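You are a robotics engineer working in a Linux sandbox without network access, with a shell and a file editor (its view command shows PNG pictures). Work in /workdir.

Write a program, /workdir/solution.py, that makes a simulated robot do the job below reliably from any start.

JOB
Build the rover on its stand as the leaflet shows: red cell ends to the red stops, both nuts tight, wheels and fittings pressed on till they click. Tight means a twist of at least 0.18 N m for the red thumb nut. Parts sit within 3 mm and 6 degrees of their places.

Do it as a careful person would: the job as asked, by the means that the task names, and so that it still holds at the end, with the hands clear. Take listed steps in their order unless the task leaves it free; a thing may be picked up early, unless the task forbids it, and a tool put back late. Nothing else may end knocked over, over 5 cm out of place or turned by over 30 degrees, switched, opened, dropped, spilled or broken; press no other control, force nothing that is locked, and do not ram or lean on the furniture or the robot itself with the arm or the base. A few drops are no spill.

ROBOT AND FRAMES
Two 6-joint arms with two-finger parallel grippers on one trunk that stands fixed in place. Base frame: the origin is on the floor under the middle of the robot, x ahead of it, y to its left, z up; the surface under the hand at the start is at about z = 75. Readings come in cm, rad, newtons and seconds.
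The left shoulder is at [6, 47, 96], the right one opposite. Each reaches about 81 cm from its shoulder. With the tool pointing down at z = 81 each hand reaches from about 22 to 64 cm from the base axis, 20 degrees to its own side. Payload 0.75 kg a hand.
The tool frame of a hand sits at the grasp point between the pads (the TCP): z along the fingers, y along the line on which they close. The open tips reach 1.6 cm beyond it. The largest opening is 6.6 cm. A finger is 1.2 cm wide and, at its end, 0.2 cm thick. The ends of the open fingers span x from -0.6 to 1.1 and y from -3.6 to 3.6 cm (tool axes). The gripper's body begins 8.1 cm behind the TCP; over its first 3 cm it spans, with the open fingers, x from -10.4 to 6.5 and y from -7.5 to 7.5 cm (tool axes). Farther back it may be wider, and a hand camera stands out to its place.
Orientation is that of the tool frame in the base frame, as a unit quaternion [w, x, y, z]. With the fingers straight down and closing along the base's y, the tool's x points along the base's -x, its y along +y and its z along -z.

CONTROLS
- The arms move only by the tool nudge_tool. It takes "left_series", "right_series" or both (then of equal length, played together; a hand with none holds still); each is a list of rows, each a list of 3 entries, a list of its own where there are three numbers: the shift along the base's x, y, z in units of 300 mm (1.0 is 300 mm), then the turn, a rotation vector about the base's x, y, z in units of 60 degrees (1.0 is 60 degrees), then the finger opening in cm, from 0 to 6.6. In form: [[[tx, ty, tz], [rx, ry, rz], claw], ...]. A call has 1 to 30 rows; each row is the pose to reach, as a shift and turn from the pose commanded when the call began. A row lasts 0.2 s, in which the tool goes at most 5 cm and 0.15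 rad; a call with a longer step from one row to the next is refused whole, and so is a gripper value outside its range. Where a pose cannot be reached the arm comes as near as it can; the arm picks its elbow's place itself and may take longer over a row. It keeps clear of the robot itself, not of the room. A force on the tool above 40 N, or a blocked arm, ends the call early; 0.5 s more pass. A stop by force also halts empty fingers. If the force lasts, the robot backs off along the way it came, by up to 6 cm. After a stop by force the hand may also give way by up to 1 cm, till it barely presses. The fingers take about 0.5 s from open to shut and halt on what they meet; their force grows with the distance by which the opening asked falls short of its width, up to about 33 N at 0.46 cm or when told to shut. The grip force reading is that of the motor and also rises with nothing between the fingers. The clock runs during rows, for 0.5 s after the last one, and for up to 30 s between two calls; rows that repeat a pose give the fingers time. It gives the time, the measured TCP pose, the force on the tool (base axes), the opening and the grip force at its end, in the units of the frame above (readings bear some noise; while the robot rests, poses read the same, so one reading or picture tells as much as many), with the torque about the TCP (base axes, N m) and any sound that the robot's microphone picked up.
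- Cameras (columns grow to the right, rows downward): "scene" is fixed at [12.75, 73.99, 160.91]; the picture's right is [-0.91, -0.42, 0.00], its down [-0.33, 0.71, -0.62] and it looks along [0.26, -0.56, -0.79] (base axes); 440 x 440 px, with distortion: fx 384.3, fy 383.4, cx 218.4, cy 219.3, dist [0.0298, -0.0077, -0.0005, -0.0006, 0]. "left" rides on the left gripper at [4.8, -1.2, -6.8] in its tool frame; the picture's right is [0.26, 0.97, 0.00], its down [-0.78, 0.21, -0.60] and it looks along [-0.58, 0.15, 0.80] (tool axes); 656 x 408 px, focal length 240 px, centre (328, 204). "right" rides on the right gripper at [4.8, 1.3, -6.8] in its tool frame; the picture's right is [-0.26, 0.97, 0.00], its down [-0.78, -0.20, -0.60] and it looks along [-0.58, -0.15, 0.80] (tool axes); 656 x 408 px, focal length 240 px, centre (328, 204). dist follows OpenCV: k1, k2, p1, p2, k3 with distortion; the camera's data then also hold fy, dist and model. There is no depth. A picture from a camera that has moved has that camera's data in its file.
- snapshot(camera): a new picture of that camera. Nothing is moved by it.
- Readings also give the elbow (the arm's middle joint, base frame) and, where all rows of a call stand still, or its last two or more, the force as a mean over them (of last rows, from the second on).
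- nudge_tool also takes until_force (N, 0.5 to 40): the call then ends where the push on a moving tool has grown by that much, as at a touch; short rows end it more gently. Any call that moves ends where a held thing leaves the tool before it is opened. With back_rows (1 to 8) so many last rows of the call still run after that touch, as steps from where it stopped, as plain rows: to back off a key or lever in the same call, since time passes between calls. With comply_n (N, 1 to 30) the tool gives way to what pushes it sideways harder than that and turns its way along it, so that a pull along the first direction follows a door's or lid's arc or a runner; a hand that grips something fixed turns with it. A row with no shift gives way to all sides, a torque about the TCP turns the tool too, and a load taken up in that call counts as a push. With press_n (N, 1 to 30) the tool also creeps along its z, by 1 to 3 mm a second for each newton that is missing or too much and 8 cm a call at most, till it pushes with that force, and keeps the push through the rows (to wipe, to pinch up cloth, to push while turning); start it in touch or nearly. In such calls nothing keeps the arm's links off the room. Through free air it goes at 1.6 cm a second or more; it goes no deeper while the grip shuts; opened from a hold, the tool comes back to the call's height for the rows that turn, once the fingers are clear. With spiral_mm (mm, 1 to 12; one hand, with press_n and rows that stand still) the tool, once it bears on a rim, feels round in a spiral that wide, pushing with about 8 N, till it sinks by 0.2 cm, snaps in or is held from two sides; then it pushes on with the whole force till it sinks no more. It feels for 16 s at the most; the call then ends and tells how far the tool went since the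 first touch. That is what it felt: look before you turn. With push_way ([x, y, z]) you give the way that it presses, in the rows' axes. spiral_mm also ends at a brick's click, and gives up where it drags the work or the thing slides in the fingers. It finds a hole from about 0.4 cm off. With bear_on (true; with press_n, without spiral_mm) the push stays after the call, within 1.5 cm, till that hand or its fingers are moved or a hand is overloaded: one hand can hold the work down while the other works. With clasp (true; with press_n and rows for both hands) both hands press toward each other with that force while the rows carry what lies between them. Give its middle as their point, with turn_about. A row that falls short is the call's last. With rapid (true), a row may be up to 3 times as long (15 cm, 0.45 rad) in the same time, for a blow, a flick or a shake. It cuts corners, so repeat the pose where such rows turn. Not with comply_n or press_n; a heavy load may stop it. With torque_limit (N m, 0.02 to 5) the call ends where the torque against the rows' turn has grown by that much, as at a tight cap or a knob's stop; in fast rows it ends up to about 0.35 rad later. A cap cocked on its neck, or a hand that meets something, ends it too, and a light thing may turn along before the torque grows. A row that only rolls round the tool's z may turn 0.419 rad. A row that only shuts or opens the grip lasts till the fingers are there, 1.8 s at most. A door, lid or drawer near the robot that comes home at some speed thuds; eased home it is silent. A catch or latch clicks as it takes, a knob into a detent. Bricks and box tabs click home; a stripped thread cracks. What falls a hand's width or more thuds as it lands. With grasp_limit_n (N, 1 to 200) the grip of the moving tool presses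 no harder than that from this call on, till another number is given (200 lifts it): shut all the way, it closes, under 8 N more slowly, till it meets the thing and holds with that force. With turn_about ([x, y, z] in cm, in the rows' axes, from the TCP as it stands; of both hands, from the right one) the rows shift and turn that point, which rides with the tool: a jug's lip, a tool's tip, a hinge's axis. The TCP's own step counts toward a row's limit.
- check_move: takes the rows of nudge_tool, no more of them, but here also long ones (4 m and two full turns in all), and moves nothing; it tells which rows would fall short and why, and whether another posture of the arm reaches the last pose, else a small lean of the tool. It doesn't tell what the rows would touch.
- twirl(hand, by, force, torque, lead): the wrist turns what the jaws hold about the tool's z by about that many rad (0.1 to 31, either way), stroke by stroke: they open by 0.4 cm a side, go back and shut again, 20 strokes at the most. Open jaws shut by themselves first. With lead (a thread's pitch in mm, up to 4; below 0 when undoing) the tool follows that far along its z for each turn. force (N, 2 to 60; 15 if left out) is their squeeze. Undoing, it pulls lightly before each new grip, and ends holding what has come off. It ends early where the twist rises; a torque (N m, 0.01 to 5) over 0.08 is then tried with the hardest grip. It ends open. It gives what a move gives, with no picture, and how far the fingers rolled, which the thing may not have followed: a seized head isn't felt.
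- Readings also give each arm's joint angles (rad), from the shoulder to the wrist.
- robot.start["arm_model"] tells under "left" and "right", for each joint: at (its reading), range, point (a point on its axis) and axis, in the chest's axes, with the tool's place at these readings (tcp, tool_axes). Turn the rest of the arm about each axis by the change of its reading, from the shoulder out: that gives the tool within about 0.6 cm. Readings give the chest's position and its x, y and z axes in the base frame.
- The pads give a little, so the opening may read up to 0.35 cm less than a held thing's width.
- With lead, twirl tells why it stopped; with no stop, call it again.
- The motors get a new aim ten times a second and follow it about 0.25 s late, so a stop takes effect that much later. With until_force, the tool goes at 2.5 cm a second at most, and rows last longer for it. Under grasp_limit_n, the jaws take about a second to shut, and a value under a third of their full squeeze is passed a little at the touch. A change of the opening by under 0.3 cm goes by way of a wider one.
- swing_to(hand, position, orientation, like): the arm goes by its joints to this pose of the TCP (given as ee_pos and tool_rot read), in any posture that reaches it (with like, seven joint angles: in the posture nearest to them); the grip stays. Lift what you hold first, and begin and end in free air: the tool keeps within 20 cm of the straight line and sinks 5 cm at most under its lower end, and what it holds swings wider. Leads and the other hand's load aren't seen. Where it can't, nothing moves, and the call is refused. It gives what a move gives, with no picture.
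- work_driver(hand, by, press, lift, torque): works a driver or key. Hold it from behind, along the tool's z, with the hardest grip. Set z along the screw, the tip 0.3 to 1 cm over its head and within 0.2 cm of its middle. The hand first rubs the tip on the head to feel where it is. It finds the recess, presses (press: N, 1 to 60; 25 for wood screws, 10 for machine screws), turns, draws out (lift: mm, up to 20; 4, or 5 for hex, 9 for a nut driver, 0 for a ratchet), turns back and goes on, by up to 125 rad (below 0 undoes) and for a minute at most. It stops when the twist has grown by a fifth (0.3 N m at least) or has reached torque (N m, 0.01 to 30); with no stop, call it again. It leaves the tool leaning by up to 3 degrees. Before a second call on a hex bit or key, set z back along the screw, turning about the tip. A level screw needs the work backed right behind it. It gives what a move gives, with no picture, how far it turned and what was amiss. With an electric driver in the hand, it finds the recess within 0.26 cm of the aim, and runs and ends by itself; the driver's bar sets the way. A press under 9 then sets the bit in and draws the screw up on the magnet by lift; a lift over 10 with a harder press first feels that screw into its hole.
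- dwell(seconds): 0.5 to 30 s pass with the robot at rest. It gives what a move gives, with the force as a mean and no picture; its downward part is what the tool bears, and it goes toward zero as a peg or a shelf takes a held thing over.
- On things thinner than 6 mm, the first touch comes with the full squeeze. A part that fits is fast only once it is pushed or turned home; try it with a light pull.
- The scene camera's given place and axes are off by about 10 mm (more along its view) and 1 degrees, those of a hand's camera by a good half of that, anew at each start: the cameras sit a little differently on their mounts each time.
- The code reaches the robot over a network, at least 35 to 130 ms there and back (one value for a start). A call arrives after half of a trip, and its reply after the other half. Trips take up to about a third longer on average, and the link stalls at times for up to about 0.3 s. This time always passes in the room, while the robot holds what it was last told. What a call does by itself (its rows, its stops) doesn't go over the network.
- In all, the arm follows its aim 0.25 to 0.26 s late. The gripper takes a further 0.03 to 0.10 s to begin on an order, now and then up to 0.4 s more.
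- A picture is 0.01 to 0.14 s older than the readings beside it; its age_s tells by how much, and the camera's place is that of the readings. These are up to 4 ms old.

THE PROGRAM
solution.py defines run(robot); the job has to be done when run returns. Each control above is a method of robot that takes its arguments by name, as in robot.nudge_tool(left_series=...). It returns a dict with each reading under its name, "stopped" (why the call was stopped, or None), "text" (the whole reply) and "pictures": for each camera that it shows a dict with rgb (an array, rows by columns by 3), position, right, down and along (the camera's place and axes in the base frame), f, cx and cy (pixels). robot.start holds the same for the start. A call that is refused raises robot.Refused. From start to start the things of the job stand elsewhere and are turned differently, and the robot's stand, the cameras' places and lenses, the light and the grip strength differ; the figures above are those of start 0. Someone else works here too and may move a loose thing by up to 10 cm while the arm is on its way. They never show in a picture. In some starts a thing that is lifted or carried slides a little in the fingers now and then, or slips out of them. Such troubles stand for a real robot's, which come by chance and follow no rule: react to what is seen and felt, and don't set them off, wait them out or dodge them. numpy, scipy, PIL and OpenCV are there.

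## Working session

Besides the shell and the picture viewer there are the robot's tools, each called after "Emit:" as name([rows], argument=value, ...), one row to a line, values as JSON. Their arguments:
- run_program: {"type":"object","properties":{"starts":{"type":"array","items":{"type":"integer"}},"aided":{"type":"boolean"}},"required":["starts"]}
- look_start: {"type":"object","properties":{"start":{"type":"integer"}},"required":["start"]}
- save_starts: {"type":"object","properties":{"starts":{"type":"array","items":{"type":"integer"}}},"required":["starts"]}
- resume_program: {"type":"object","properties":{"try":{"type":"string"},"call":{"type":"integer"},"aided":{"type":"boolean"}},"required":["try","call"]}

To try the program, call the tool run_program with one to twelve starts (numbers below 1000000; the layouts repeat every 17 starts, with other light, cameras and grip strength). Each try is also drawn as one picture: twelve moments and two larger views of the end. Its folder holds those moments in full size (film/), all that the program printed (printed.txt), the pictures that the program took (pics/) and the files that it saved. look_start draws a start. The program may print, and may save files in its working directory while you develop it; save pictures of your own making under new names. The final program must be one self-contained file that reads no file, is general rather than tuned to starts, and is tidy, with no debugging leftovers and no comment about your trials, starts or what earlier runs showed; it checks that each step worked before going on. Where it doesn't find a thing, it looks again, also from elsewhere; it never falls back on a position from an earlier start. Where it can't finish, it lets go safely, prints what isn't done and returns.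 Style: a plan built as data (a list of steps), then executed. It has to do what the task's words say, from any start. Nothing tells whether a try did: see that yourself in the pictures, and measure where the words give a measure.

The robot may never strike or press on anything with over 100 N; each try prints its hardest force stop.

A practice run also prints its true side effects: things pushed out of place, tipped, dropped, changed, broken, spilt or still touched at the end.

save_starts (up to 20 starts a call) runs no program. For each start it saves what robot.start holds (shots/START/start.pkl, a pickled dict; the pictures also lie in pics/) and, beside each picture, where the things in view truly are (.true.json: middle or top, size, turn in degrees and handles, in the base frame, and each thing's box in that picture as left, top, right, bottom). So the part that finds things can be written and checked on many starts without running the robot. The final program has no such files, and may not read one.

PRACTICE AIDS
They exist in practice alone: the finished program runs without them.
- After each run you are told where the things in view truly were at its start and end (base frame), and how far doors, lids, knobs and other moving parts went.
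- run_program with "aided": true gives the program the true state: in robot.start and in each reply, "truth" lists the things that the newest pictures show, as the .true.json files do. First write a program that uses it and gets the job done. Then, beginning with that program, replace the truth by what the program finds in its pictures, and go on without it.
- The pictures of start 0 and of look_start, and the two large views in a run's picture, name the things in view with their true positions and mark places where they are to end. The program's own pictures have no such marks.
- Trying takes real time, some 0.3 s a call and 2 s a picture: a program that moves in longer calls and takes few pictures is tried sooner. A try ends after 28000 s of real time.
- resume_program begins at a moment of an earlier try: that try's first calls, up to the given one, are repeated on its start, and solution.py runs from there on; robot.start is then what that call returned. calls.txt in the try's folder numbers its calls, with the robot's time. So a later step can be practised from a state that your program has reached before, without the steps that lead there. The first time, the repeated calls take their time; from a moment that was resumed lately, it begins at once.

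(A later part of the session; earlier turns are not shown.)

```bash
cd /workdir; cat src/h_skills.py
```

```text
# ---------------------------------------------------------------- looking, taking and setting down

SMALL = NUT, SENSOR, BOARD, BUMPER, LIDAR
PARKED = {"left": pose((30, 52, 104)) @ DOWN, "right": pose((30, -48, 104)) @ DOWN}

# Places (x, y), headings and leans from which each hand looks the table over.
SURVEY = {"left": ((41, 46, 0, -8), (33, 62, 0, -8), (31, 30, -10, -8), (45, 27, -15, 0), (33, 10, -20, -8)),
          "right": ((44, -4, 25, -5), (42, -16, 10, -8), (31, -14, 10, -8), (53, -22, 10, 12))}
# Distances, slants and swings from which a lost thing is looked for.
OUTLOOKS = (29, 12, 0), (25, 33, 55), (25, 33, -55), (35, 20, 0), (22, 10, 25), (24, 40, 0)


def distinct(kind, poses):
    """Some poses of a thing, less those that are much like an earlier one."""
    out, axes = [], [2] if kind.round else [0, 1, 2]
    for where in poses:
        if not any(norm(carry(where, kind.middle) - carry(other, kind.middle)) < 0.6
                   and (where[:3, axes] * other[:3, axes]).sum(0).min() > 0.99 for other in out):
            out.append(where)
    return out


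class Workshop:
    """Both arms and the world: finds things, takes them and carries them."""

    def __init__(self, robot):
        self.robot, self.world = robot, World()
        self.arms = {side: Arm(robot, self.world.filter, side) for side in ("left", "right")}
        self.slots, self.clutter, self.last_grip = [], [], None
        self.shunned = {kind: np.zeros(2 * len(GRIPS[kind])) for kind in KIT}

    def holder(self, thing):
        return next((arm for arm in self.arms.values() if arm.held is thing), None)

    def obstacles(self, near=None, without=None):
        """Points on all that isn't held; close together around some place."""
        out = [self.world.chart.easel, np.zeros((1, 3)), *self.clutter]
        for thing in self.world.things:
            if thing is not without and not self.holder(thing):
                out.append(carry(thing.pose, thing.kind.coarse))
                if near is not None and norm(thing.middle - near) < thing.kind.size + 7:
                    fine = carry(thing.pose, thing.kind.fine)
                    out.append(fine[np.linalg.norm(fine - near, axis=1) < 7])
        return np.concatenate(out)

    def travel(self, arm, target, opening=None):
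        """Takes a hand to a pose by a clear way, after getting the other one out of the way."""
        for other in self.arms.values():
            if other is not arm and other.held is None and min(norm((other.pose - end)[:2, 3]) for end in (target, arm.pose)) < 36 \
                    and norm((other.pose - PARKED[other.side])[:3, 3]) > 5:
                other.go(plan_way(other, PARKED[other.side], self.obstacles()))
        path = plan_way(arm, target, self.obstacles())
        arm.claw = arm.claw if opening is None else opening
        arm.go(path)

    def look(self, arm, *first):
        """Takes a picture and measures some things in it; returns it with what came of each."""
        view = arm.snapshot()
        if arm.held is None and arm.gap > 6.4 and arm.calibrations < 5:
            arm.calibrations += arm.calibrate(view) > 0.62
        return view, *[self.world.observe(arm, view, thing) for thing in first]

    def view_from(self, arm, point, distance, slant=10, swing=0):
        """A reachable tool pose from which the camera has a point in its free middle field."""
        away = point - arm.linkage.shoulder
        for lean in range(slant, 70, 6):
            tool = rot_z(np.arctan2(away[1], away[0]) + swing * DEG) @ rot_y((16 - lean) * DEG) @ DOWN
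            sight = tool[:3, :3] @ unit([-0.3, -0.13 * arm.linkage.sign, 1])
            tool[:3, 3] = point - distance * sight - tool[:3, :3] @ arm.lens.local[:3, 3]
            if strain(arm.tool.joints_for(tool)) < 2:
                return tool
        return None

    def sweep(self, arm, tool, kinds, every_rest=False, least=SURE):
        """Looks from a pose: measures the known things and seeks some kinds."""
        self.travel(arm, self.within_reach(arm, tool), WIDEST)
        view = self.look(arm)[0]
        for kind in sorted(KIT, key=lambda kind: (kind.count > 1 and arm.side == "right" and not self.linked(), KIT.index(kind))):
            unseen = [thing for thing in self.world.of(kind) if not self.world.observe(arm, view, thing)]
            if kind.count > 1 and arm.side == "right" and not self.linked():
                continue
            if kind in kinds or any(exposure(view, kind, thing.pose)[2] > 0.5 for thing in unseen):
                self.world.discover(arm, view, kind, range(len(kind.rests) if every_rest else 1), least)
        arm.aim(view)
        self.world.chart.add(view)

    def linked(self):
        """Whether it is known how the two arms stand to each other."""
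        left, right = self.arms.values()
        return np.trace(right.tool.doubt(left.tool, np.array([45, 0, TABLE]))[1][:2, :2]) < 1.0

    def lacking(self, credit=0.0):
        return [kind for kind in KIT if sum(thing.credit > credit for thing in self.world.of(kind)) < kind.count]

    def survey(self):
        """Finds the whole kit."""
        for side, views in SURVEY.items():
            arm = self.arms[side]
            for stand in self.world.of(STAND)[:1] * (side == "right"):
                for distance in (30, 36, 42):
                    tool = self.view_from(arm, stand.middle, distance, 30)
                    if tool is not None and not self.linked():
                        self.sweep(arm, tool, [])
            for x, y, yaw, lean in views:
                self.sweep(arm, pose((x, y, 98)) @ rot_z(yaw * DEG) @ rot_y(-lean * DEG) @ DOWN, self.lacking(1.6))
        self.world.chart.find_easel()
        for kind in self.lacking():
            self.seek(kind)
        if not self.world.of(STAND):
            raise Trouble("the stand isn't to be found")
        for kind in KIT:
            for thing in sorted(self.world.of(kind), key=lambda thing: -thing.credit)[kind.count:]:
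                self.world.things.remove(thing)

    def look_at(self, point, distance, slant=10, swing=0):
        """The nearest free arm that can look at a point, and the tool's pose for that."""
        for arm in sorted(self.arms.values(), key=lambda arm: norm(arm.linkage.shoulder - point)):
            tool = self.view_from(arm, point, distance, slant, swing)
            if tool is not None and arm.held is None and min(*clearance(tool, WIDEST, self.obstacles()), *headroom(tool, WIDEST)) > 1.9:
                return arm, tool
        return None

    def hinted(self, kind):
        """Close views of the free places where the pictures hinted most at some kind of thing."""
        hints = [(quality, carry(where, kind.middle)) for quality, other, where in self.world.hints
                 if other is kind and not self.world.overlapping(kind, where)]
        places = []
        for _, middle in sorted(hints, key=lambda hint: -sum(quality ** 2 for quality, near in hints if norm(near - hint[1]) < 2)):
            if all(norm(middle - place) > 5 for place in places):
                places.append(middle)
        return [(place, 19 + kind.size, 25, 0) for place in places[:4]]

    def seek(self, kind):
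        """Looks for missing things: where they were hinted at, then all over the table, then for the likeliest."""
        table = [(np.array([x, y, TABLE]), 28, 20, swing) for swing in (0, 40) for x in (58, 36)
                 for y in ((-30, -12, 6, 24, 42, 60, 76) if x > 40 else (76, 60, 42, 24, 6, -12, -30))]
        for views, least in ((None, SURE), (table, SURE), (None, LIKELY)):
            for view in views or self.hinted(kind):
                found = self.look_at(*view) if kind in self.lacking() else None
                if found:
                    self.sweep(*found, [kind], True, least)

    def relocate(self, arm, view, thing):
        """Seeks a thing on the table near where it was; tells if it was found."""
        for candidate in self.world.nearby(arm, view, thing, False):
            rivals = self.world.overlapping(thing.kind, candidate.found.pose)
            if candidate.quality > SURE and not any(rival in view.seen for rival in rivals):
                self.world.adopt(arm, view, thing, candidate, True)
                return True
        return False

    def weigh(self, views, thing, guess):
        """How well a guess at a thing's pose suits some views, and its fit in the last one that shows it."""
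        kind, fits = thing.kind, []
        for view in views:
            fits += filter(None, [self.world.refit(view, thing, guess, spread(0.45, 4))])
        rivals = [rival for rival in self.world.overlapping(kind, guess) if rival is not thing and any(rival in view.seen for view in views)]
        if not fits or any(rival.kind is kind for rival in rivals):
            return 0, None
        return sum(found.quality for found in fits) / max(len(fits), 1.3) - 0.15 * bool(rivals), fits[-1]

    def recover(self, thing):
        """Finds a thing that isn't where it was, by the pose that best suits pictures from several places."""
        kind, aim, views, rated = thing.kind, thing.middle * [1, 1, 0] + TABLE * UP, [], []
        for outlook, least in zip(OUTLOOKS, (np.inf, SURE, SURE - 0.04, SURE - 0.1, SURE - 0.15, LIKELY)):
            found = self.look_at(aim, *outlook)
            if not found:
                continue
            self.travel(*found, WIDEST)
            arm, view = found[0], self.look(found[0])[0]
            if not thing.lost and self.world.observe(arm, view, thing, SURE - 0.06):
                return
            views.append(view)
            fresh = sorted(self.world.nearby(arm, view, thing, True), key=lambda candidate: -candidate.quality)
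            guesses = distinct(kind, [candidate.found.pose for candidate in [best for _, best in rated[:3]] + fresh])[:9]
            guesses += [twin for guess in guesses[:4] for twin in kind.twins(guess)]
            rated = sorted(filter(lambda entry: entry[0], (self.weigh(views, thing, guess) for guess in guesses)), key=lambda entry: -entry[0])
            for merit, best in rated[:1]:
                if merit > least and best.camera is view.camera:
                    self.world.adopt(arm, view, thing, best, True, True)
                    thing.lost = False
                    return
                aim = carry(best.found.pose, kind.middle) if merit > LIKELY else aim
        self.world.things.remove(thing)
        self.seek(kind)
        raise Trouble(f"the {kind.name} isn't where it was")

    def costs(self, kind, where, without, run_up=None):
        """Costs and tool poses, for each arm and grip, of holding a thing at some pose."""
        middle = carry(where, kind.middle)
        obstacles = self.obstacles(middle, without)
        obstacles = obstacles[np.linalg.norm(obstacles - middle, axis=1) < 30]
        found = [hand_poses(arm, kind, where, obstacles, run_up) for arm in self.arms.values()]
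        costs, tools = np.concatenate([costs for costs, _ in found]), [tool for _, tools in found for tool in tools]
        for k, tool in enumerate(tools):
            if tool is not None and headroom(tool, WIDEST)[1] < 2.6:
                costs[k] += self.world.chart.grazing(tool, WIDEST)
        return costs + self.shunned[kind], tools

    def bare_spots(self, thing):
        """A few places with room for a thing, away from the stand and handy for the left arm."""
        cells, room = Chart.CELLS, self.world.chart.room()
        for other in self.world.things:
            if other is not thing:
                reach = 15.5 if other.kind is STAND else min(other.kind.size, 6)
                room = np.minimum(room, np.linalg.norm((cells - other.middle)[..., :2], axis=2) - reach)
        away = np.linalg.norm((cells - self.arms["left"].linkage.shoulder)[..., :2], axis=2)
        merit = np.where((room > 0.7 * thing.kind.size + 1) & (cells[..., 0] > 28), np.minimum(room, 6) - np.abs(away - 42) / 5, -np.inf)
        spots = []
        while len(spots) < 5 and merit.max() > -2:
            spots.append(cells.reshape(-1, 3)[merit.argmax()] + 0.2 * UP)
            merit[np.linalg.norm(cells - spots[-1], axis=2) < 8] = -np.inf
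        return spots

    def resting_places(self, thing):
        """Poses in which a thing could be set down; what can roll goes only between the tray's ridges."""
        kind, obstacles, out = thing.kind, self.obstacles(without=thing), []
        rest = kind.rests[kind is ANTENNA]
        rolls = kind.round and abs(rest[2, 2]) < 0.5
        options = []
        for spot, yaw in self.slots + [(spot, 0) for spot in self.bare_spots(thing) if not rolls]:
            if rolls:
                options += [(spot, yaw - np.arctan2(rest[1, 2], rest[0, 2]) + k * PI) for k in range(2)]
            else:
                options += [(spot, k * PI / 6) for k in range(1 if kind.round else 12)]
        for spot, yaw in options:
            where = pose(spot) @ rot_z(yaw) @ pose(-carry(rest, kind.pivot) * [1, 1, 0]) @ rest
            near = obstacles[np.linalg.norm(obstacles - spot, axis=1) < kind.size + 4]
            if not len(near) or kind.hull.distance(carry(inv(where), near)).min() > 1.0:
                out.append(where)
        return out

    def route(self, thing, goal_costs, aside=False):
        """The first leg of the cheapest way to a goal: arm, grip, tool pose, and where to set the thing down, if at all."""
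        kind = thing.kind
        costs, tools = self.costs(kind, thing.pose, thing)
        total, relay = costs + goal_costs + (np.inf if aside else 0), None
        if total.min() > 6.5 and thing.parent is None:
            stand = self.world.of(STAND)[0]
            places = [where for where in self.resting_places(thing) if not aside or norm(where[:2, 3] - stand.middle[:2]) > 18]
            if places:
                table = np.array([self.costs(kind, where, thing)[0] for where in places])
                onward = (table + goal_costs).min(1)
                for _ in range(2):
                    onward = np.minimum(onward, (table + (table + onward[:, None]).min(0) + 2.5).min(1))
                sums = costs + table + onward[:, None] + 2
                if sums.min() < total.min():
                    place = sums.min(1).argmin()
                    total, relay = sums[place], places[place]
        if np.isinf(total.min()):
            thing.lost = thing.parent is None and not thing.fitted
            raise Trouble(f"no grip takes the {kind.name} to its place")
        k, count = total.argmin(), len(GRIPS[kind])
        self.last_grip = kind, k
        return list(self.arms.values())[k // count], GRIPS[kind][k % count], tools[k], relay

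    def take(self, thing, arm, grip, tool):
        """Grips a thing; tells False if a closer look shows that it lies otherwise than planned for."""
        kind, planned = thing.kind, thing.pose
        for back, opening in ((7, WIDEST), (kind.size / 3 + 1.8, max(grip.opening, min(WIDEST, grip.width + 2.5)))):
            aim = self.stand_off(arm, self.grip_pose(thing, grip, tool), back)
            if back == 7:
                self.travel(arm, aim, opening)
            else:
                arm.claw = opening
                arm.line(aim)
            view, seen = self.look(arm, thing)
            if thing.parent is not None:
                if not seen and not self.world.observe(arm, view, thing, 0.3, [(0, 0), (0.3, 3)]):
                    raise Trouble(f"the {kind.name} isn't seen")
            elif back == 7 and seen:
                self.world.check_ends(arm, view, thing)
            elif not (seen or self.relocate(arm, view, thing) or self.world.observe(arm, view, thing, 0.3)):
                self.recover(thing)
                return False
            axes = [2] if kind.round else [0, 1, 2]
            if norm(carry(planned, kind.middle) - thing.middle) > 2.5 or (planned[:3, axes] * thing.pose[:3, axes]).sum(0).min() < 0.985:
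                return False
        aim = self.grip_pose(thing, grip, tool)
        arm.claw = grip.opening
        near = aim @ shift(z=-min(back, 2.0))
        arm.line(near)
        arm.settle(near, 0.12, aim[:3, 2])
        arm.line(aim, stride=0.7)
        arm.settle(aim, 0.14)
        self.note_spot(thing)
        arm.heard = ""
        arm.jaws(0)
        loose, excess = thing.parent is None and not thing.fitted, arm.gap - grip.width
        if not -0.57 < excess < (0.08 if loose else 0.33):
            arm.jaws(grip.opening)
            arm.line(aim @ shift(z=-4))
            if loose and 0 < excess < 0.7:
                self.note_rim(aim, grip)
            thing.loosen(spread(0.5, 8))
            thing.lost = loose
            raise Trouble(f"the fingers don't close on the {kind.name} alone")
        thing.attach(arm.tool, spread(0.15, 3))
        arm.held, arm.grip = thing, grip
        return True

    def stand_off(self, arm, tool, back):
        """A pose some way back along the fingers, raised till the hand's body has room."""
        obstacles = self.obstacles()
        poses = [self.within_reach(arm, shift(z=rise) @ tool @ shift(z=-back)) for rise in (0, 1, 2, 3.5, 5)]
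        needed = min(1.8, clearance(tool, WIDEST, obstacles)[1])
        return next((out for out in poses if clearance(out, WIDEST, obstacles)[1] >= needed - 0.2), poses[0])

    def roofed(self, thing, where):
        """Whether some of the rover hangs over a thing at some pose."""
        rover = [carry(other.pose, other.kind.coarse) for other in self.world.things if other.fitted and other is not thing]
        above = np.concatenate([np.zeros((1, 3))] + [points - height * UP for points in rover for height in (1, 2.5, 4)])
        above = above[above[:, 2] > carry(where, thing.kind.middle)[2]]
        return thing.kind.hull.distance(carry(inv(where), above)).min(initial=9) < 0.5

    def lift(self, arm, from_table):
        """Raises the held thing, after drawing it out from under the rover if need be."""
        thing, obstacles = arm.held, self.obstacles()
        if from_table and thing.kind in SMALL and self.roofed(thing, thing.pose):
            steps = [pose(length * rot_z(k * PI / 4)[:3, 0] + 0.3 * UP) for length in (1.5, 3, 4.5) for k in range(8)]
            steps = [step for step in steps if not self.roofed(thing, step @ thing.pose)]
            rooms = [way_room(arm, arm.tool.joints_for(between(arm.pose, step @ arm.pose, 1, 1)), obstacles, 0).min() for step in steps]
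            if steps:
                arm.line(self.within_reach(arm, steps[np.minimum(rooms, 0.3).argmax()] @ arm.pose), stride=0.7)
        arm.line(self.within_reach(arm, shift(z=3.5) @ arm.pose))

    @staticmethod
    def grip_pose(thing, grip, like):
        """The tool's pose for a grip, turned about a round thing's axis so as to be like another pose."""
        if not thing.kind.round:
            return thing.pose @ grip.tool
        return nearest_spin(thing.pose, like @ inv(grip.tool)) @ grip.tool

    @staticmethod
    def within_reach(arm, tool):
        """A pose, drawn toward the shoulder as far as the arm needs."""
        inward = unit((arm.linkage.shoulder - tool[:3, 3]) * [1, 1, 0])
        for _ in range(12):
            if arm.tool.joints_for(tool)[2] + arm.tool.offsets[2] > CRANK + 0.22:
                break
            tool = pose(0.4 * inward) @ tool
        return tool

    def note_spot(self, thing):
        """Remembers where a thing is taken from, and the slot or the bare floor that it leaves."""
        kind, where, chart = thing.kind, thing.pose, self.world.chart
        if thing.taken_from is None and kind in (MOTOR, CELL, WHEEL) and abs(where[2, 2]) < 0.2:
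            self.slots.append((np.r_[carry(where, kind.pivot)[:2], TABLE + 0.45], np.arctan2(where[1, 2], where[0, 2])))
        if thing.taken_from is None and kind is CHASSIS:
            chart.bare[chart.cell(carry(where, kind.fine * 0.9))] = True
        if thing.parent is None and (thing.taken_from is None or carry(where, kind.hull.corners)[:, 2].min() < TABLE + 1.2):
            thing.taken_from = where

    def note_rim(self, tool, grip):
        """Remembers that something low, like a tray's rim, runs by one of the open fingers of a tool."""
        along = unit(np.cross(tool[:3, 1], UP))
        tips = carry(tool, TIP + np.outer(SIGNS, Y) * (grip.opening / 2 + 0.1))
        self.clutter.append(np.array([tip + a * along + b * UP for tip in tips for a in np.arange(-3, 3.1, 0.4) for b in (0, 0.4, 0.8)]))

    def holds(self, arm, view=None):
        """Measures the held thing anew, as it may have slid; tells if it was seen."""
        return self.world.observe(arm, view or self.look(arm)[0], arm.held, 0.2, [(0.05, 1), (0.3, 7), (0.6, 14)])

    @staticmethod
    def check_grip(arm):
        """Notes a thing that has slipped out as lost, somewhere under the hand."""
        thing = arm.held
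        if thing is not None and arm.gap < 0.5 * arm.grip.width - 0.1:
            thing.attach(None, spread(0.1, 2))
            arm.held = None
            if not thing.fitted:
                thing.local[2, 3] -= thing.middle[2] - TABLE - 1
                thing.lost = True
            raise Trouble(f"the {thing.kind.name} slipped out")

    def check_hold(self, arm, *others):
        """Measures the held thing and some others; tells which of these were seen."""
        self.check_grip(arm)
        view = self.look(arm)[0]
        seen = [self.world.observe(arm, view, other, 0.45) for other in others]
        if not self.holds(arm, view):
            raise Trouble(f"the {arm.held.kind.name} isn't seen in the fingers")
        return view, *seen

    def in_sight(self, arm, tool, thing):
        """What share of a thing the camera would show from a tool pose, past the hand and its load."""
        lens = Lens(tool @ arm.lens.local, middle=(328, 204), shape=(408, 656))
        lens.blockers = placed(fingers(arm.gap) + knuckles(arm.gap), tool)
        load = [] if arm.held is None else placed(arm.held.kind.solids, tool @ arm.held.local)
        return exposure(lens, thing.kind, thing.pose, load)[2] * np.isfinite(strain(arm.tool.joints_for(tool)))

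    def peek(self, arm, over, base):
        """Measures a thing that the load would hide from a pose by looking past the load."""
        obstacles, options = self.obstacles(), []
        for aside, k in itertools.product((7, 11, 15, 19), range(8)):
            tool = pose(aside * rot_z(k * PI / 4)[:3, 0] + 3 * UP) @ over
            if way_room(arm, [arm.tool.joints_for(tool)], obstacles)[0] > 1.5:
                options.append((min(self.in_sight(arm, tool, base), 0.8) - 0.015 * aside, tool))
        seen = None
        for _, tool in sorted(options, key=lambda option: -option[0])[:3]:
            self.travel(arm, tool)
            seen = self.check_hold(arm, base)[1]
            if seen:
                return
        if seen is False or np.trace(base.doubt(arm.tool)[1][:2, :2]) > 0.4 ** 2:
            raise Trouble(f"the {base.kind.name} isn't seen")

    def let_go(self, arm, parent=None):
        """Opens the fingers and draws the hand back."""
        arm.held.attach(parent, spread(0.1, 2))
        arm.held = None
        arm.jaws(arm.grip.opening)
        arm.line(self.stand_off(arm, arm.pose, 4.5))

    def set_down(self, arm, where):
        """Lays the held thing down; from a little higher if it can't be seen how that sits in the fingers."""
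        thing, k = arm.held, GRIPS[arm.held.kind].index(arm.grip)
        tool = hand_poses(arm, thing.kind, where, self.obstacles(carry(where, thing.kind.middle)))[1][k]
        tool = self.hand_for(arm, where, arm.pose) if tool is None else tool
        self.travel(arm, self.within_reach(arm, shift(z=3) @ tool))
        self.check_grip(arm)
        sure = self.holds(arm)
        arm.line(shift(z=1.2) @ self.hand_for(arm, where, tool))
        arm.settle(shift(z=1.2) @ self.hand_for(arm, where, tool), 0.1 if thing.kind is ANTENNA else 0.25, UP)
        arm.bear(shift(z=-0.2 if sure else 0.4) @ self.hand_for(arm, where, tool))
        self.let_go(arm)
        thing.loosen(spread(0.2, 3))
        thing.lost = not sure

    @staticmethod
    def hand_for(arm, where, like):
        """The tool's pose that gives the held thing some pose."""
        thing = arm.held
        return (nearest_spin(where, like @ thing.local) if thing.kind.round else where) @ inv(thing.local)

    def hand_over(self, giver, goal_costs):
        """Holds the antenna out between the arms till the other hand has it; returns that hand."""
        thing, sign, hand = giver.held, giver.linkage.sign, Thing(self.world.filter, HAND)
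        where = pose((36, 0, 90)) @ rot_z(sign * 75 * DEG - np.arctan2(*giver.grip.tool[1::-1, 2]))
        self.travel(giver, where @ giver.grip.tool)
        self.check_hold(giver)
        hand.reset(giver.tool, np.eye(4), spread(0.01, 0.1))
        self.world.things.append(hand)
        try:
            mine = np.repeat([arm is giver for arm in self.arms.values()], len(GRIPS[thing.kind]))
            arm, grip, tool, _ = self.route(thing, np.where(mine, np.inf, goal_costs))
            if not self.take(thing, arm, grip, tool):
                raise Trouble(f"the {thing.kind.name} has shifted in the fingers")
        finally:
            self.world.things.remove(hand)
        giver.held = None
        giver.jaws(3)
        giver.line(giver.pose @ shift(z=-9))
        return arm

    def fetch(self, thing, goal_costs, aside=False):
        """Gets a thing into a hand that suits a goal, setting it down and taking it anew where need be; or lays it aside."""
        for _ in range(9):
            if thing.lost:
                self.recover(thing)
            arm, grip, tool, relay = self.route(thing, goal_costs, aside)
            from_table = thing.parent is None
            if self.take(thing, arm, grip, tool):
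                self.lift(arm, from_table)
                if relay is not None:
                    self.set_down(arm, relay)
                if relay is None or aside:
                    return arm
        raise Trouble(f"the {thing.kind.name} couldn't be taken")
```

```bash
cd /workdir; cat src/f_arm.py src/j_run.py; cat dev/hooks.py
```

```text
# ---------------------------------------------------------------- moving an arm

class Trouble(Exception):
    """Something didn't go as planned; the step may be tried anew."""


class Arm(Eye):
    """Moves by joint readings. Friction leaves each joint behind its command, so the rows lead by that much."""

    PLAY = np.array([4.6, 3.0, 6.8, 2.0, 2.2, 4.5]) / 1000
    PLAY_PER_CM = np.array([0, 0.17, 0, 0, 0, 0]) / 1000
    SAG = np.array([0, 19.0, 8.4, 0.5, 2.0, -1.3]) / 1000
    SCATTER = np.array([2.0, 2.0, 3.0, 2.5, 3.0, 3.0]) / 1000
    STIFFNESS = np.array([170, 190, 175, 50, 50, 15.0])

    def __init__(self, robot, estimator, side):
        self.robot = robot
        super().__init__(estimator, side, robot.start)
        self.claw, self.held, self.grip, self.heard = WIDEST, None, None, ""
        self.sag = self.SAG.copy()
        self.lose_command()

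    @property
    def joints(self):
        return self.tool.joints

    @property
    def pose(self):
        return self.tool.pose

    @property
    def clicked(self):
        """Whether a part was heard to snap in, and not to pop out since."""
        return self.heard.rfind("snap") > self.heard.rfind("pop")

    def take(self, reply):
        super().take(reply)
        self.force, self.torque = (np.array(reply[self.side + name]) for name in ("_contact_force", "_torque"))

    def lose_command(self):
        """Guesses the commanded joints after a call that left them unknown."""
        self.command, self.sag_doubt = self.joints - self.sag, np.full(6, 0.012 ** 2)

    def call(self, control, **arguments):
        reply = getattr(self.robot, control)(**arguments)
        self.take(reply)
        self.heard += " " + str(reply.get("heard") or "")
        return reply

    def send(self, commands):
        """Leads the commanded joints through some postures; tells why the arm stopped early, if it did."""
        tools = [self.linkage.tool(self.command)]
        for command in commands:
            tools += list(between(tools[-1], self.linkage.tool(command), 4.9, 0.147))
        while len(tools) > 1:
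            rows = []
            for tool in tools[1:31]:
                step = step_between(tools[0], tool)
                if norm(step[3:]) > 2.8:
                    break
                rows.append([(step[:3] / 30).tolist(), (step[3:] * 3 / PI).tolist(), float(self.claw)])
            reply = self.call("nudge_tool", **{self.side + "_series": rows})
            stopped = reply["stopped"] or next((key for key in reply if "out of reach" in key), None)
            if stopped:
                self.lose_command()
                return stopped
            tools = tools[len(rows):]
        self.command = commands[-1]
        return None

    def play(self, posture):
        tool = self.linkage.tool(posture)
        return self.PLAY + self.PLAY_PER_CM * norm((tool[:3, 3] - 12 * tool[:3, 2] - self.linkage.shoulder)[:2])

    def follow(self, path, push=None):
        """Goes through postures, one a row. With push (N, base axes) it is taken to end in touch."""
        lead, last, commands, before = np.zeros(6), self.joints, [], self.joints
        for posture in path:
            moving = np.abs(posture - last) > 0.0009
            lead, last = np.where(moving, np.sign(posture - last), lead), np.where(moving, posture, last)
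            extra = 0 if push is None else self.linkage.jacobian(posture)[:3].T @ push / 100 / self.STIFFNESS
            commands.append(posture - self.sag + lead * self.play(posture) + extra)
        stopped = self.send(commands + commands[-1:])
        self.sag_doubt = self.sag_doubt + (0.02 * np.abs(self.joints - before).max()) ** 2 + 0.0009 ** 2
        if not stopped and push is None:
            off = self.joints - path[-1]
            off += (lead == 0) * np.sign(off) * self.play(path[-1])
            gain = ((lead != 0) | (np.abs(self.joints - before) > 0.004)) / (1 + self.SCATTER ** 2 / self.sag_doubt)
            self.sag = np.clip(self.sag + gain * off, self.SAG - 0.05, self.SAG + 0.05)
            self.sag_doubt = (1 - gain) * self.sag_doubt
        return stopped

    def postures(self, tools):
        path = self.tool.joints_for(tools)
        if (path < LOWEST).any() or (path > HIGHEST).any() or (path[:, 2] + self.tool.offsets[2] < CRANK + 0.05).any() \
                or np.abs(np.diff(np.r_[[self.joints], path], axis=0)).max() > 1:
            raise Trouble("a pose is out of reach")
        return path

    def go(self, path, push=None):
        stopped = self.follow(path, push)
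        if stopped:
            raise Trouble(f"the {self.side} arm stopped: {stopped}")

    def line(self, target, stride=1.5):
        """Goes straight to a pose through free air."""
        self.go(self.postures(between(self.pose, target, stride, 0.1)))

    def bear(self, *targets, push=(0, 0, 0)):
        """Goes slowly through poses where it may touch something."""
        legs = [between(start, end, 0.3, 0.05) for start, end in zip((self.pose, *targets), targets)]
        self.go(self.postures(np.concatenate(legs)), push)

    def miss(self, target, point=TIP):
        return carry(target, point) - carry(self.pose, point)

    def settle(self, target, tolerance, along=None, point=TIP):
        """Corrects the pose till a point of the hand is near its aim; along one direction it may be farther off."""
        for attempt in range(12):
            miss = self.miss(target, point)
            if along is not None:
                miss -= 0.7 * along * (miss @ along)
            if norm(miss) < tolerance * (1 + attempt / 12) and norm(step_between(self.pose, target)[3:]) < 0.7 * DEG:
                return
            self.line(target)

    def jaws(self, opening):
        self.claw = float(np.clip(opening, 0, WIDEST))
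        self.send([self.command])

    def relax(self):
        """Takes the command back to where the arm is, so that it no longer pushes."""
        self.send([self.joints - self.sag])

    def snapshot(self):
        return self.view(self.robot.snapshot(camera=self.side)["pictures"][self.side])


# ---------------------------------------------------------------- the plan

def steps(seats):
    """The steps that fit some parts: what each is called, what does it, and with what."""
    out = []
    for seat in seats:
        out.append((f"fit the {seat.name}", Builder.mount, [seat]))
        if seat.hold == "screws":
            out.append((f"tighten the {seat.name}", Builder.screw, [seat]))
    return out


PLAN = [
    ("find the kit", Builder.survey, []),
    ("make room round the stand", Builder.arrange, []),
    *steps(SEATS[:7]),
    ("make room round the chassis", Builder.clear, []),
    *steps(SEATS[7:]),
    ("look the rover over", Builder.inspect, []),
]
ATTEMPTS = 6


def attempt(builder, name, action, arguments):
    """Does something; tells if it went without trouble."""
    try:
        action(builder, *arguments)
        return True
    except (Trouble, builder.robot.Refused) as trouble:
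        print(f"{name}: {trouble}")
        return False


def carry_out(builder, step):
    """Does a step, regrouping and trying anew after trouble; tells if it is done."""
    for number in range(ATTEMPTS):
        if attempt(builder, *step):
            return True
        any(attempt(builder, "regroup", Builder.regroup, [number > 0]) for _ in range(3))
    return False


def run(robot):
    builder = Builder(robot)
    left = list(itertools.dropwhile(functools.partial(carry_out, builder), PLAN))
    carry_out(builder, ("park the hands", Builder.park, []))
    print("not done: " + ", ".join(name for name, _, _ in left) if left else "the rover is built")


# ================= development hooks =================
import pickle, sys, os, time, traceback, base64, zlib
np.set_printoptions(precision=2, suppress=True, linewidth=200)
DEV = dict(calls=0, log=open('log.txt', 'w'), pics=[], t0=time.time(), time=0)
def say(*a):
    print('[%d %.0fs]' % (DEV['calls'], DEV['time']), *a, file=DEV['log'], flush=True)
class Spy:
    def __init__(s, r): s.r = r; s.start = r.start; s.Refused = r.Refused
    def __getattr__(s, k):
        def call(**kw):
            out = getattr(s.r, k)(**kw); DEV['calls'] += 1; DEV['time'] = out.get('time_s', DEV['time']); DEV['reply'] = out
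            extra = [l for l in out['text'].splitlines() if not l.startswith(('time_s', 'left_', 'right_', 'chest', 'left joints allow', 'right joints allow', 'Picture', 'picture'))][:4] if k != 'snapshot' or out.get('heard') else []
            if out.get('stopped') or extra: say('   !', k, out.get('stopped'), extra)
            with open('replies.pkl', 'ab') as f: pickle.dump((DEV['calls'], k, kw, {a: b for a, b in out.items() if a != 'pictures'}), f)
            return out
        return call
def wrap_method(cls, name, after):
    old = getattr(cls, name)
    def new(self, *a, **k):
        out = old(self, *a, **k); after(self, out, *a, **k); return out
    setattr(cls, name, new)
_obs = World.observe
def observe(self, eye, view, thing, *a, **k):
    before = inv(eye.pose) @ thing.pose; self.last = None; out = _obs(self, eye, view, thing, *a, **k)
    if self.last is not None:
        d = step_between(before, inv(eye.pose) @ thing.pose); f, q, share = self.last
        DEV['pics'].append((DEV['calls'], thing.kind.name, out, inv(view.camera) @ f.pose, eye.side))
        if not DEV.get('quiet'): say('  see', thing.kind.name, out, 'q%.2f sh%.2f n%d' % (q, share, f.count), 'd', d[:3], (d[3:] / DEG).round(1))
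    return out
World.observe = observe
def _snap(self, view):
    with open('views.pkl', 'ab') as f: pickle.dump((DEV['calls'], self.side, cv2.imencode('.png', view.rgb.clip(0, 255).astype(np.uint8))[1], view.camera, self.pose, self.gap), f)
wrap_method(Arm, 'snapshot', _snap)
wrap_method(Arm, 'jaws', lambda s, o, *a, **k: say('  jaws', s.side, a, 'gap', s.gap))
def _settle(s, o, target, tol, along=None, point=TIP): say('  settled', s.miss(target, point), (step_between(s.pose, target)[3:] / DEG).round(1), 'F', s.force)
wrap_method(Arm, 'settle', _settle)
wrap_method(Workshop, 'route', lambda s, o, t, *g: say('route', t.kind.name, t.middle, o[0].side, 'grip', GRIPS[t.kind].index(o[1]), 'lean %.0f' % np.degrees(np.arccos(-o[2][2, 2])), 'relay', None if o[3] is None else o[3][:3, 3]))
wrap_method(Workshop, 'relocate', lambda s, o, a, v, t, *k: say('relocate', t.kind.name, o, t.middle))
wrap_method(Workshop, 'weigh', lambda s, o, v, t, g: o[0] > 0.45 and say('  weigh', len(v), t.kind.name, '%.2f' % o[0], carry(o[1].found.pose, t.kind.middle), 'x', o[1].found.pose[:3, 0], 'z', o[1].found.pose[:3, 2]))
wrap_method(Workshop, 'recover', lambda s, o, t: say('recovered', t.kind.name, t.middle, 'z', t.pose[:3, 2]))
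class Pickler(pickle.Pickler):
    def persistent_id(s, o):
        if isinstance(o, Kind): return ('kind', o.name)
        if isinstance(o, Grip): return ('grip', [(k.name, G.index(o)) for k, G in GRIPS.items() if o in G][0])
        if isinstance(o, (Spy, View)): return ('robot' if isinstance(o, Spy) else 'none', 0)
        if isinstance(o, type) and globals().get(o.__name__) is o and o.__module__ == Kind.__module__: return ('class', o.__name__)
class Unpickler(pickle.Unpickler):
    def persistent_load(s, p):
        kinds = {k.name: k for k in globals().values() if isinstance(k, Kind)}
        return {'kind': lambda: kinds[p[1]], 'grip': lambda: GRIPS[kinds[p[1][0]]][p[1][1]], 'robot': lambda: DEV.get('robot'), 'none': lambda: None, 'class': lambda: globals()[p[1]]}[p[0]]()
def save_state(b, tag=''):
    b.world.last = None
    with open('state_%d.pkl' % DEV['calls'], 'wb') as f: Pickler(f).dump(b)
    say('STATE', tag, 'rss %d MB' % (__import__('resource').getrusage(0).ru_maxrss / 1024))
def begin(robot):
    DEV['robot'] = Spy(robot)
    if RESUME is None: return Builder(DEV['robot'])
    import io
    DEV['calls'] = RESUME[0]
    b = Unpickler(io.BytesIO(zlib.decompress(base64.b64decode(RESUME[1])))).load()
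    b.clutter = getattr(b, 'clutter', [])
    b.shunned = {k: v if len(v) == 2 * len(GRIPS[k]) else np.zeros(2 * len(GRIPS[k])) for k, v in b.shunned.items()}
    return b
def finish():
    pickle.dump(DEV['pics'], open('fits.pkl', 'wb')); say('END real %.0fs' % (time.time() - DEV['t0']))
def things(b):
    say('things', '; '.join('%s %.1f %s' % (t.kind.name, t.credit, t.middle.round(1)) for t in b.world.things))
def rel(b, seat, thing):
    where, way = b.goal(seat); now = nearest_spin(thing.pose, where) if thing.kind.round else thing.pose
    base = b.parts[seat.base].pose; d = step_between(inv(base) @ where, inv(base) @ now)
    return 'off seat %s %s' % (base[:3, :3].T @ (thing.middle - carry(where, thing.kind.middle)), (d[3:] / DEG).round(1))
def _bear(s, o, target, *a, **k): say('  bore' if not a else '  rubbed %.2f' % (norm((target - a[5])[:3, 3]) / 2), s.miss(target), (step_between(s.pose, target)[3:] / DEG).round(1), 'F', s.force, 'gap', s.gap)
wrap_method(Arm, 'bear', _bear)
wrap_method(Builder, 'misfit', lambda s, o, seat, thing: say('  misfit %.2f %.2f %.1f' % (o[0], norm(o[1]), o[2] / DEG), rel(s, seat, thing)))
wrap_method(Builder, 'enter', lambda s, o, arm, seat: say('enter', o))
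wrap_method(Builder, 'roll', lambda s, o, arm, axis, hold, a, b, push=None: say('  roll %.0f twist %.2f' % ((b - a) / DEG, arm.torque[2]), (inv(axis) @ arm.pose @ inv(hold))[:3, 3]))
wrap_method(Builder, 'press_home', lambda s, o, *a: say('press_home', o))
wrap_method(Builder, 'burden', lambda s, o, st: say('burden %.1f' % o, st[:2, 3], '%.0f' % (heading(st) / DEG)))
wrap_method(Builder, 'rehearse', lambda s, o, st: say('  rehearse', '; '.join('%s g%.1f h%.1f' % (t.kind.name, c.min(), h) for t, (c, h) in o.items() if c.min() > 3 or h > 1)))
wrap_method(Builder, 'draw', lambda s, o, st, step: say('drawn', step_between(st.pose, step), step_between(s.stand_was, nearest_spin(st.pose, s.stand_was))[:3], '%.0f' % (wrap(2 * (heading(st.pose) - heading(s.stand_was))) / 2 / DEG)))
wrap_method(Builder, 'seated', lambda s, o, arm, seat, t: say('SEATED', seat.name, o, rel(s, seat, t)))
```

```bash
cd /workdir; cat /tmp/c7.py; cat dev/redo.py; sed -n 1,260p src/c_vision.py
```

```text
exec(open('/workdir/dev/redo.py').read())
import re
def cases(run):
    st=None
    for l in open(f'/workdir/runs/{run}/log.txt'):
        c=int(l[1:].split()[0]) if l[0]=='[' else None
        if 'STATE' in l: st=(c,re.sub(r'.*STATE (fit the )?| rss.*|\n','',l)) if 'wheel' in l else None; L=[]; bad=False
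        elif st and 'misfit' in l: L.append((c,[float(x) for x in l.split('off seat')[1].split(']')[0].strip(' [').split()]))
        elif st and ('enter False' in l or 'TROUBLE' in l): bad=True
        elif st and 'enter True' in l and not bad: yield st,[x for x in L if x[1][2]<0.85][-1:]; st=None
def local(b,v,seat,base,W,R=None,cov=spread((.2,.2,.15),(.6,.6,1))):
    T=b.parts[base]; where=T.pose; riders=b.world.riders(T); load=[s for r in riders for s in placed(r.kind.solids,inv(where)@r.pose)]
    S=T.kind.solids+load; G=b.goal(seat)[0]; p=carry(inv(where),G[:3,3]); far=[]
    if R: far=[s for s in S if s.distance(p[None])[0]>R]; S=[s for s in S if s not in far]
    others=placed(WHEEL.solids,W)+b.world.in_front(v,T.middle,T.kind.size,[T,*riders])
    f=fit([v],S,where,cov,others,riders=far)
    G=f.pose@inv(where)@G
    return (inv(G)@W)[:3,3],f
if __name__=='__main__':
  E=[]
  for run in '033_start42 033_start44 033_start56 034_start45 034_start50 034_start60 034_start63 034_start48'.split():
    for (c0,name),L in cases(run):
      for c,off in L:
        b=state(run,c0); seat=next(s for s in SEATS if s.name==name); v=getview(run,c); W=fitted(run,c,'wheel')
        r=[local(b,v,seat,*a[:1],W,*a[1:]) for a in (('deck',),('chassis',),('chassis',4),('chassis',2.2))]
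        print(run[-2:],c,name[:10].ljust(10),'filter',np.array(off),*['| %s s%.2f n%d'%(o[:2],f.score,f.count) for o,f in r]); E.append([off[:2]]+[o[:2] for o,f in r])
  print(np.sqrt((np.array(E)**2).mean(0)),np.array(E).mean(0))
# helpers: load a saved state, redo fits on recorded pictures
exec(open('/workdir/dev/show.py').read().split("if __name__")[0])
class Unp(pickle.Unpickler):
    def persistent_load(s,p): return {'kind':lambda:KINDS[p[1]],'grip':lambda:GRIPS[KINDS[p[1][0]]][p[1][1]],'robot':lambda:None,'none':lambda:None,'class':lambda:globals()[p[1]]}[p[0]]()
def state(run,c): return Unp(open(f'/workdir/runs/{run}/state_{c}.pkl','rb')).load()
def fits(run): return pickle.load(open(f'/workdir/runs/{run}/fits.pkl','rb'))
def fitted(run,c,name): v=getview(run,c); return [v.camera@f[3] for f in fits(run) if f[0]==v.call and f[1]==name][-1]
def put(b,run,c,side):
    arm=b.arms[side]; v=getview(run,c); q=arm.linkage.joints(v.tool)-arm.tool.offsets
    arm.tool.take(q,arm.linkage.tool(q)[:3,3]); arm.gap=v.gap; arm.aim(v); v.block(v.blockers); return arm,v


# ---------------------------------------------------------------- seeing

class Lens:
    """A pinhole camera at some pose."""

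    def __init__(self, camera, f=240.0, middle=(328, 328), shape=(656, 656)):
        self.camera, self.f, self.middle = camera, f, np.array(middle) - 0.5
        self.height, self.width = shape
        self.blockers = []

    def project(self, points):
        camera = self.camera.astype(points.dtype)
        local = (points - camera[:3, 3]) @ camera[:3, :3]
        return local[..., :2] * (self.f / np.maximum(local[..., 2:], 0.3)) + self.middle.astype(points.dtype)

    def rays(self, pixels):
        flat = (np.asarray(pixels, float) - self.middle) / self.f
        return unit(np.concatenate([flat, np.ones_like(flat[..., :1])], -1)) @ self.camera[:3, :3].T

    def inside(self, pixels, margin=2):
        u, v = pixels[..., 0], pixels[..., 1]
        return (u >= margin) & (v >= margin) & (u < self.width - margin) & (v < self.height - margin)


class View(Lens):
    """One picture of a hand camera, with how well each pixel suits each material, and the things seen in it."""

    def __init__(self, picture, camera, gain=(1, 1, 1)):
        super().__init__(camera, float(picture["f"]), (picture["cx"], picture["cy"]), picture["rgb"].shape[:2])
        self.rgb = picture["rgb"] * np.float32(gain)
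        self.soft = cv2.GaussianBlur(self.rgb, (0, 0), 0.7)
        hue, saturation, value = cv2.split(cv2.cvtColor(self.soft, cv2.COLOR_RGB2HSV))
        saturation = saturation * value / (value + 12)
        suits = [ramp(saturation, 0.6 * least, 1.1 * least)
                 * ramp(np.abs((hue - middle + 180) % 360 - 180), 1.5 * spread, 0.7 * spread)
                 for middle, spread, least in HUES.values()]
        grey = ramp(saturation, 0.45, 0.25)
        suits += [ramp(value, 105, 50), ramp(value, 150, 100), grey * ramp(value, 26, 62),
                  *[(0.3 + 0.7 * ramp(saturation, 0.65, 0.45)) * (0.3 + 0.7 * ramp(value, 25, 55))] * 2, np.ones_like(value), np.ones_like(value)]
        self.suits, self.mask, self.seen = np.array(suits, np.float32), np.zeros(value.shape, bool), []

    def spot(self, pixels):
        at = (pixels + 0.5).astype(np.int32)
        return at[..., 1].clip(0, self.height - 1), at[..., 0].clip(0, self.width - 1)

    def suit(self, materials, pixels):
        return self.suits[(materials, *self.spot(pixels))]

    def block(self, solids):
        """Notes the hand's own parts, which hide some of the picture."""
        self.blockers = solids
        coarse = np.stack(np.meshgrid(np.arange(2, self.width, 4), np.arange(2, self.height, 4)), -1)
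        mask = cast(solids, self.camera[:3, 3], self.rays(coarse.reshape(-1, 2)))[1] >= 0
        mask = cv2.dilate(mask.reshape(coarse.shape[:2]).astype(np.uint8), np.ones((3, 3), np.uint8))
        self.mask = cv2.resize(mask, (self.width, self.height), interpolation=cv2.INTER_NEAREST) > 0

    def cover(self, solids):
        """A mask of the pixels that some solids take up."""
        mask = np.zeros(self.mask.shape, np.uint8)
        for solid in solids:
            if ((solid.corners - self.camera[:3, 3]) @ self.camera[:3, 2]).min() > 1:
                cv2.fillConvexPoly(mask, cv2.convexHull(np.int32(self.project(solid.corners).round())), 1)
        return mask > 0

    def open(self, pixels):
        return self.inside(pixels) & ~self.mask[self.spot(pixels)]

    def colours(self, pixels):
        pixels = pixels.astype(np.float32)
        return cv2.remap(self.rgb, pixels[..., 0], pixels[..., 1], cv2.INTER_LINEAR, borderMode=cv2.BORDER_REPLICATE)

    def edges(self):
        """For a narrow and a wide tolerance and eight directions, how clear an edge runs near each pixel."""
        dx, dy = (cv2.Sobel(self.soft, -1, *order) / 8 for order in ((1, 0), (0, 1)))
        xx, yy, xy = (dx * dx).sum(2), (dy * dy).sum(2), (dx * dy).sum(2)
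        along = np.arctan2(2 * xy, xx - yy) / 2 + PI / 2
        contrast = (xx + yy) / (3.5 + 0.05 * cv2.erode(self.soft.max(2), np.ones((3, 3)))) ** 2
        strength = contrast / (1 + contrast) * ramp((xx + yy) / cv2.dilate(xx + yy + 1, np.ones((3, 3))), 0.4, 0.8)
        narrow, wide, disc = [], [], cv2.getStructuringElement(cv2.MORPH_ELLIPSE, (5, 5))
        for k in range(8):
            fitting = (strength * ramp(np.abs(wrap(2 * along - k * PI / 4)), 1.15, 0.55)).astype(np.float32)
            narrow.append(cv2.blur(cv2.dilate(fitting, disc), (3, 3)))
            wide.append(cv2.blur(cv2.dilate(narrow[-1], disc), (5, 5)))
        maps = np.array([narrow, wide])
        return maps - 0.6 * maps.min(1, keepdims=True)


class Outline:
    """Points on those edges of some solids that a view should show, and what lies on their two sides."""

    def __init__(self, view, solids, others=(), spacing=4.0, most=500):
        eye = view.camera[:3, 3]
        lines = [s.outlines(eye) for s in solids] + [h.outlines(eye, True) for s in solids for h in s.holes]
        owners = list(range(len(solids))) + [i for i, s in enumerate(solids) for _ in s.holes]
        owner = np.repeat(owners, [len(a) for a in lines])
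        lines = np.concatenate(lines)
        ends = view.project(lines)
        lengths = np.minimum(np.linalg.norm(ends[:, 1] - ends[:, 0], axis=1), 500)
        total = np.cumsum(lengths)
        marks = np.arange(1, total[-1], max(np.clip(total[-1] / 120, 1.5, spacing), total[-1] / (3 * most)))
        line = np.searchsorted(total, marks)
        share = ((total[line] - marks) / lengths[line])[:, None]
        points = lines[line, 0] * share + lines[line, 1] * (1 - share)
        pixels = view.project(points)
        keep = view.inside(pixels, 3) & ((points - eye) @ view.camera[:3, 2] > 1)
        points, pixels, line = points[keep], pixels[keep], line[keep]
        tangent = unit(lines[line, 1] - lines[line, 0])
        along = unit(view.project(points + 0.01 * tangent) - pixels)
        normal = along[:, ::-1] * [1, -1]
        scene = list(solids) + list(others) + view.blockers
        rays = view.rays(np.concatenate([pixels - 1.2 * normal, pixels + 1.2 * normal, pixels]))
        depth, index, facing = (a.reshape(3, len(points), *a.shape[1:]) for a in cast(scene, eye, rays))
        distance = np.linalg.norm(points - eye, axis=1)
        slack = 0.1 + 0.025 * distance
        material = np.array([CODE[s.material] for s in scene] + [OPEN])[index[:2]]
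        for hole in (hole for solid in solids for hole in solid.holes):
            material[hole.distance(eye + rays[:2 * len(points)] * np.minimum(depth[:2], 999).reshape(-1, 1)).reshape(2, -1) < 0.001] = CODE[hole.material]
        front = depth[:2] < distance + slack
        shown = (depth[2] > distance - 0.05) & (depth[:2] > distance - slack).all(0)
        shown &= (front & (index[:2] >= 0) & (index[:2] < len(solids))).any(0)
        unlike = material[0] != material[1]
        crease = ((facing[0] * facing[1]).sum(1) < 0.8) | (front[0] != front[1])
        dark = np.isin(material, (CODE["black"], CODE["slate"])).all(0)
        keep = shown & (unlike | crease) & ~dark & (material != CODE["faint"]).all(0)
        if len(scene) > len(solids):
            fringe = view.rays(np.concatenate([pixels - 3.5 * normal, pixels + 3.5 * normal]))
            keep &= (cast(scene[len(solids):], eye, fringe)[0].reshape(2, -1) > distance - 2 * slack).all(0)
        self.view, self.count = view, int(keep.sum())
        self.points, self.pixels, self.normal = points[keep], pixels[keep], normal[keep]
        self.tangent, self.share, self.line, self.owner = tangent[keep], share, line[keep], owner[line[keep]]
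        self.material = material[:, keep]
        self.weight = np.where(unlike[keep], 1.0, 0.4)
        self.blur = np.hypot(1, 0.04 * view.f / distance[keep, None])

    def slopes(self, origin):
        """How many pixels each point moves across its edge for a small step of the body about origin."""
        axes, eye = self.view.camera[:3, :3], self.view.camera[:3, 3]
        local = (self.points - eye) @ axes
        across = (self.normal * local[:, :2]).sum(1) / local[:, 2]
        gradient = (np.c_[self.normal, -across] * (self.view.f / local[:, 2:])) @ axes.T
        return np.c_[gradient, np.cross(self.points - origin, gradient)]

    def evidence(self, reach):
        """Strength (0 to 1) and exact offset of the picture's edges at each whole pixel across the outline."""
        offsets = np.arange(-reach - 2, reach + 3)
        spots = self.pixels[:, None] + offsets[:, None] * self.normal[:, None]
        along = (self.normal[:, ::-1] * [1, -1])[:, None]
        rows = [self.view.colours(spots + k * along) for k in (-1.2, 0, 1.2)]
        colours = sum(rows) / 3
        change = np.linalg.norm(colours[:, 2:] - colours[:, :-2], axis=2) / 2
        sideways = np.linalg.norm(rows[2] - rows[0], axis=2)[:, 2:-2] / 2.4
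        before, here, after = change[:, :-2], change[:, 1:-1], change[:, 2:]
        peak = (here >= before) & (here > after)
        exact = offsets[2:-2] + peak * 0.5 * (before - after) / np.minimum(before - 2 * here + after, -1e-3)
        sides = colours[:, :-4].max(2), colours[:, 4:].max(2)
        light = np.minimum(*sides)
        contrast = (here / (3.5 + 0.05 * light)) ** 2
        strength = peak * contrast / (1 + contrast) * ramp(sideways / (here + 1e-3), 0.9, 0.4)
        first, second = (self.view.suit(material[:, None], spots) for material in self.material)
        polarity = first[:, :-4] - first[:, 4:] + second[:, 4:] - second[:, :-4]
        polarity += np.diff(np.int32(self.material == CODE["black"]), axis=0).T * (sides[0] - sides[1]) / (light + 30)
        needed = (DISTINCT[self.material].max(0) * (self.material[0] != self.material[1]))[:, None]
        strength *= (0.2 + 0.8 * first[:, :-4]) * (0.2 + 0.8 * second[:, 4:]) * (1 - needed * ramp(polarity, 0.35, 0))
        return strength * self.view.inside(spots[:, 2:-2], 1), exact


class Fit:
    """A pose found in pictures: score is the share of the outline that was seen where it should be."""

    def __init__(self, where, score=0.0, count=0, information=None):
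        self.pose, self.score, self.count = where, score, count
        self.information = np.zeros((6, 6)) if information is None else information


def spread(place, angle):
    """A covariance of a step from its standard deviations in cm and degrees."""
    return np.diag(np.r_[np.ones(3) * place, np.ones(3) * angle * DEG] ** 2)


def match(strength, exact, predicted, width):
    """Soft choice of an edge for each outline point: its weight and its offset."""
    chance = strength * np.exp(-0.5 * ((exact - predicted[:, None]) / width) ** 2)
    total = chance.sum(1)
    return total / (total + 0.12), (chance * exact).sum(1) / (total + 1e-9), chance.max(1)


def agreement(matched, weight, normal):
    """The share of an outline that is matched, with extra weight on the direction in which it is least so."""
    angles = np.arange(6) * PI / 6
    facing = weight[:, None] * (normal @ np.array([np.cos(angles), np.sin(angles)])) ** 6
    mean = matched @ weight / weight.sum()
    return 0.65 * mean + 0.35 * ((matched @ facing + mean) / (facing.sum(0) + 2)).min()


def fit(views, solids, guess, covariance, others=(), rounds=3, tries=1500, riders=()):
    """Fits a body's edges to the pictures, from a guess of known covariance; others and riders may hide them."""
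    random = np.random.default_rng(0)
    prior, where, result = np.linalg.inv(covariance), guess, Fit(guess)
    root = np.linalg.cholesky(covariance)
    for number in range(rounds):
        body = placed(solids, where)
        outlines = [o for o in (Outline(view, body, [*others, *placed(riders, where)]) for view in views) if o.count > 3]
        if sum(o.count for o in outlines) < 12:
            return Fit(guess)
        slopes = np.concatenate([o.slopes(where[:3, 3]) for o in outlines])
        weight, normal, blur = (np.concatenate(a) for a in zip(*((o.weight, o.normal, o.blur) for o in outlines)))
        doubt = np.sqrt(((slopes @ root) ** 2).sum(1).mean())
        reach = int(np.clip(2.5 * doubt * 0.45 ** number, 4, 26))
        strength, exact = (np.concatenate(a) for a in zip(*(o.evidence(reach) for o in outlines)))
        so_far = step_between(guess, where)
        trust = min(1.0, 60 / weight.sum())
        starts, widths = [np.zeros(6)], (2.0, 1.4, 1.0, 0.8, 0.7, 0.7)
        if reach > 4 and tries:
            draws = random.normal(size=(tries, 6)) * random.choice([0.5, 1, 1.3], (tries, 1)) @ root.T * 0.45 ** number
            width = max(1.5, reach / 8)
            table = cv2.GaussianBlur(np.pad(strength, ((0, 0), (8, 8))), (17, 1), width) * width * 2.5
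            table = np.minimum(table, 1) * weight[:, None]
            some = random.permutation(len(weight))[:150]
            column = np.rint(draws @ slopes[some].T).astype(int).clip(-reach - 8, reach + 8) + reach + 8
            starts += list(draws[np.argsort(-table[some, column].sum(1))[:6 if number == 0 else 2]])
            widths = (1.5 * width, 1.5 * width, width) + widths
        best = None
        for step in starts:
            for width in widths:
                sure, offset, _ = match(strength, exact, slopes @ step, np.maximum(width, 0.7 * blur))
                weighted = slopes * (sure * weight * trust / (0.5 * width) ** 2)[:, None]
                information = weighted.T @ slopes
                step = np.linalg.solve(information + prior, weighted.T @ offset - prior @ so_far)
            score = agreement(match(strength, exact, slopes @ step, blur)[2], weight, normal)
            merit = score - 0.004 * (step + so_far) @ prior @ (step + so_far)
            if best is None or merit > best[0]:
                best = merit, score, step, information
        where = moved(where, best[2])
        result = Fit(where, best[1], len(weight), best[3])
        if number and np.abs(slopes @ best[2]).max() < 0.7:
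            break
    return result


def exposure(view, kind, where, others=()):
    """Pixels and materials of some points that are in sight on a thing, and what share of it that is."""
    some = kind.sample
    points, materials = carry(where, kind.points[some]), kind.materials[some]
    eye = view.camera[:3, 3]
    facing = ((kind.normals[some] @ where[:3, :3].T) * unit(eye - points)).sum(1) > 0.2
    points, materials = points[facing], materials[facing]
    pixels, rays, distance = view.project(points), unit(points - eye), np.linalg.norm(points - eye, axis=1)
    outer = (cast(placed(kind.solids, where), eye, rays)[0] > distance - 0.05) & (materials != CODE["faint"])
    seen = outer & view.inside(pixels) & (rays @ view.camera[:3, 2] > 0.3)
    seen &= cast(list(others) + view.blockers, eye, rays)[0] > distance - 0.05
    return pixels[seen], materials[seen], seen.sum() / max(outer.sum(), 1)


def filling(view, kind, where, others=()):
    """How well the picture's colours suit a thing at some pose, and what share of it is in sight."""
    pixels, materials, share = exposure(view, kind, where, others)
    suits = view.suit(materials, pixels)
```

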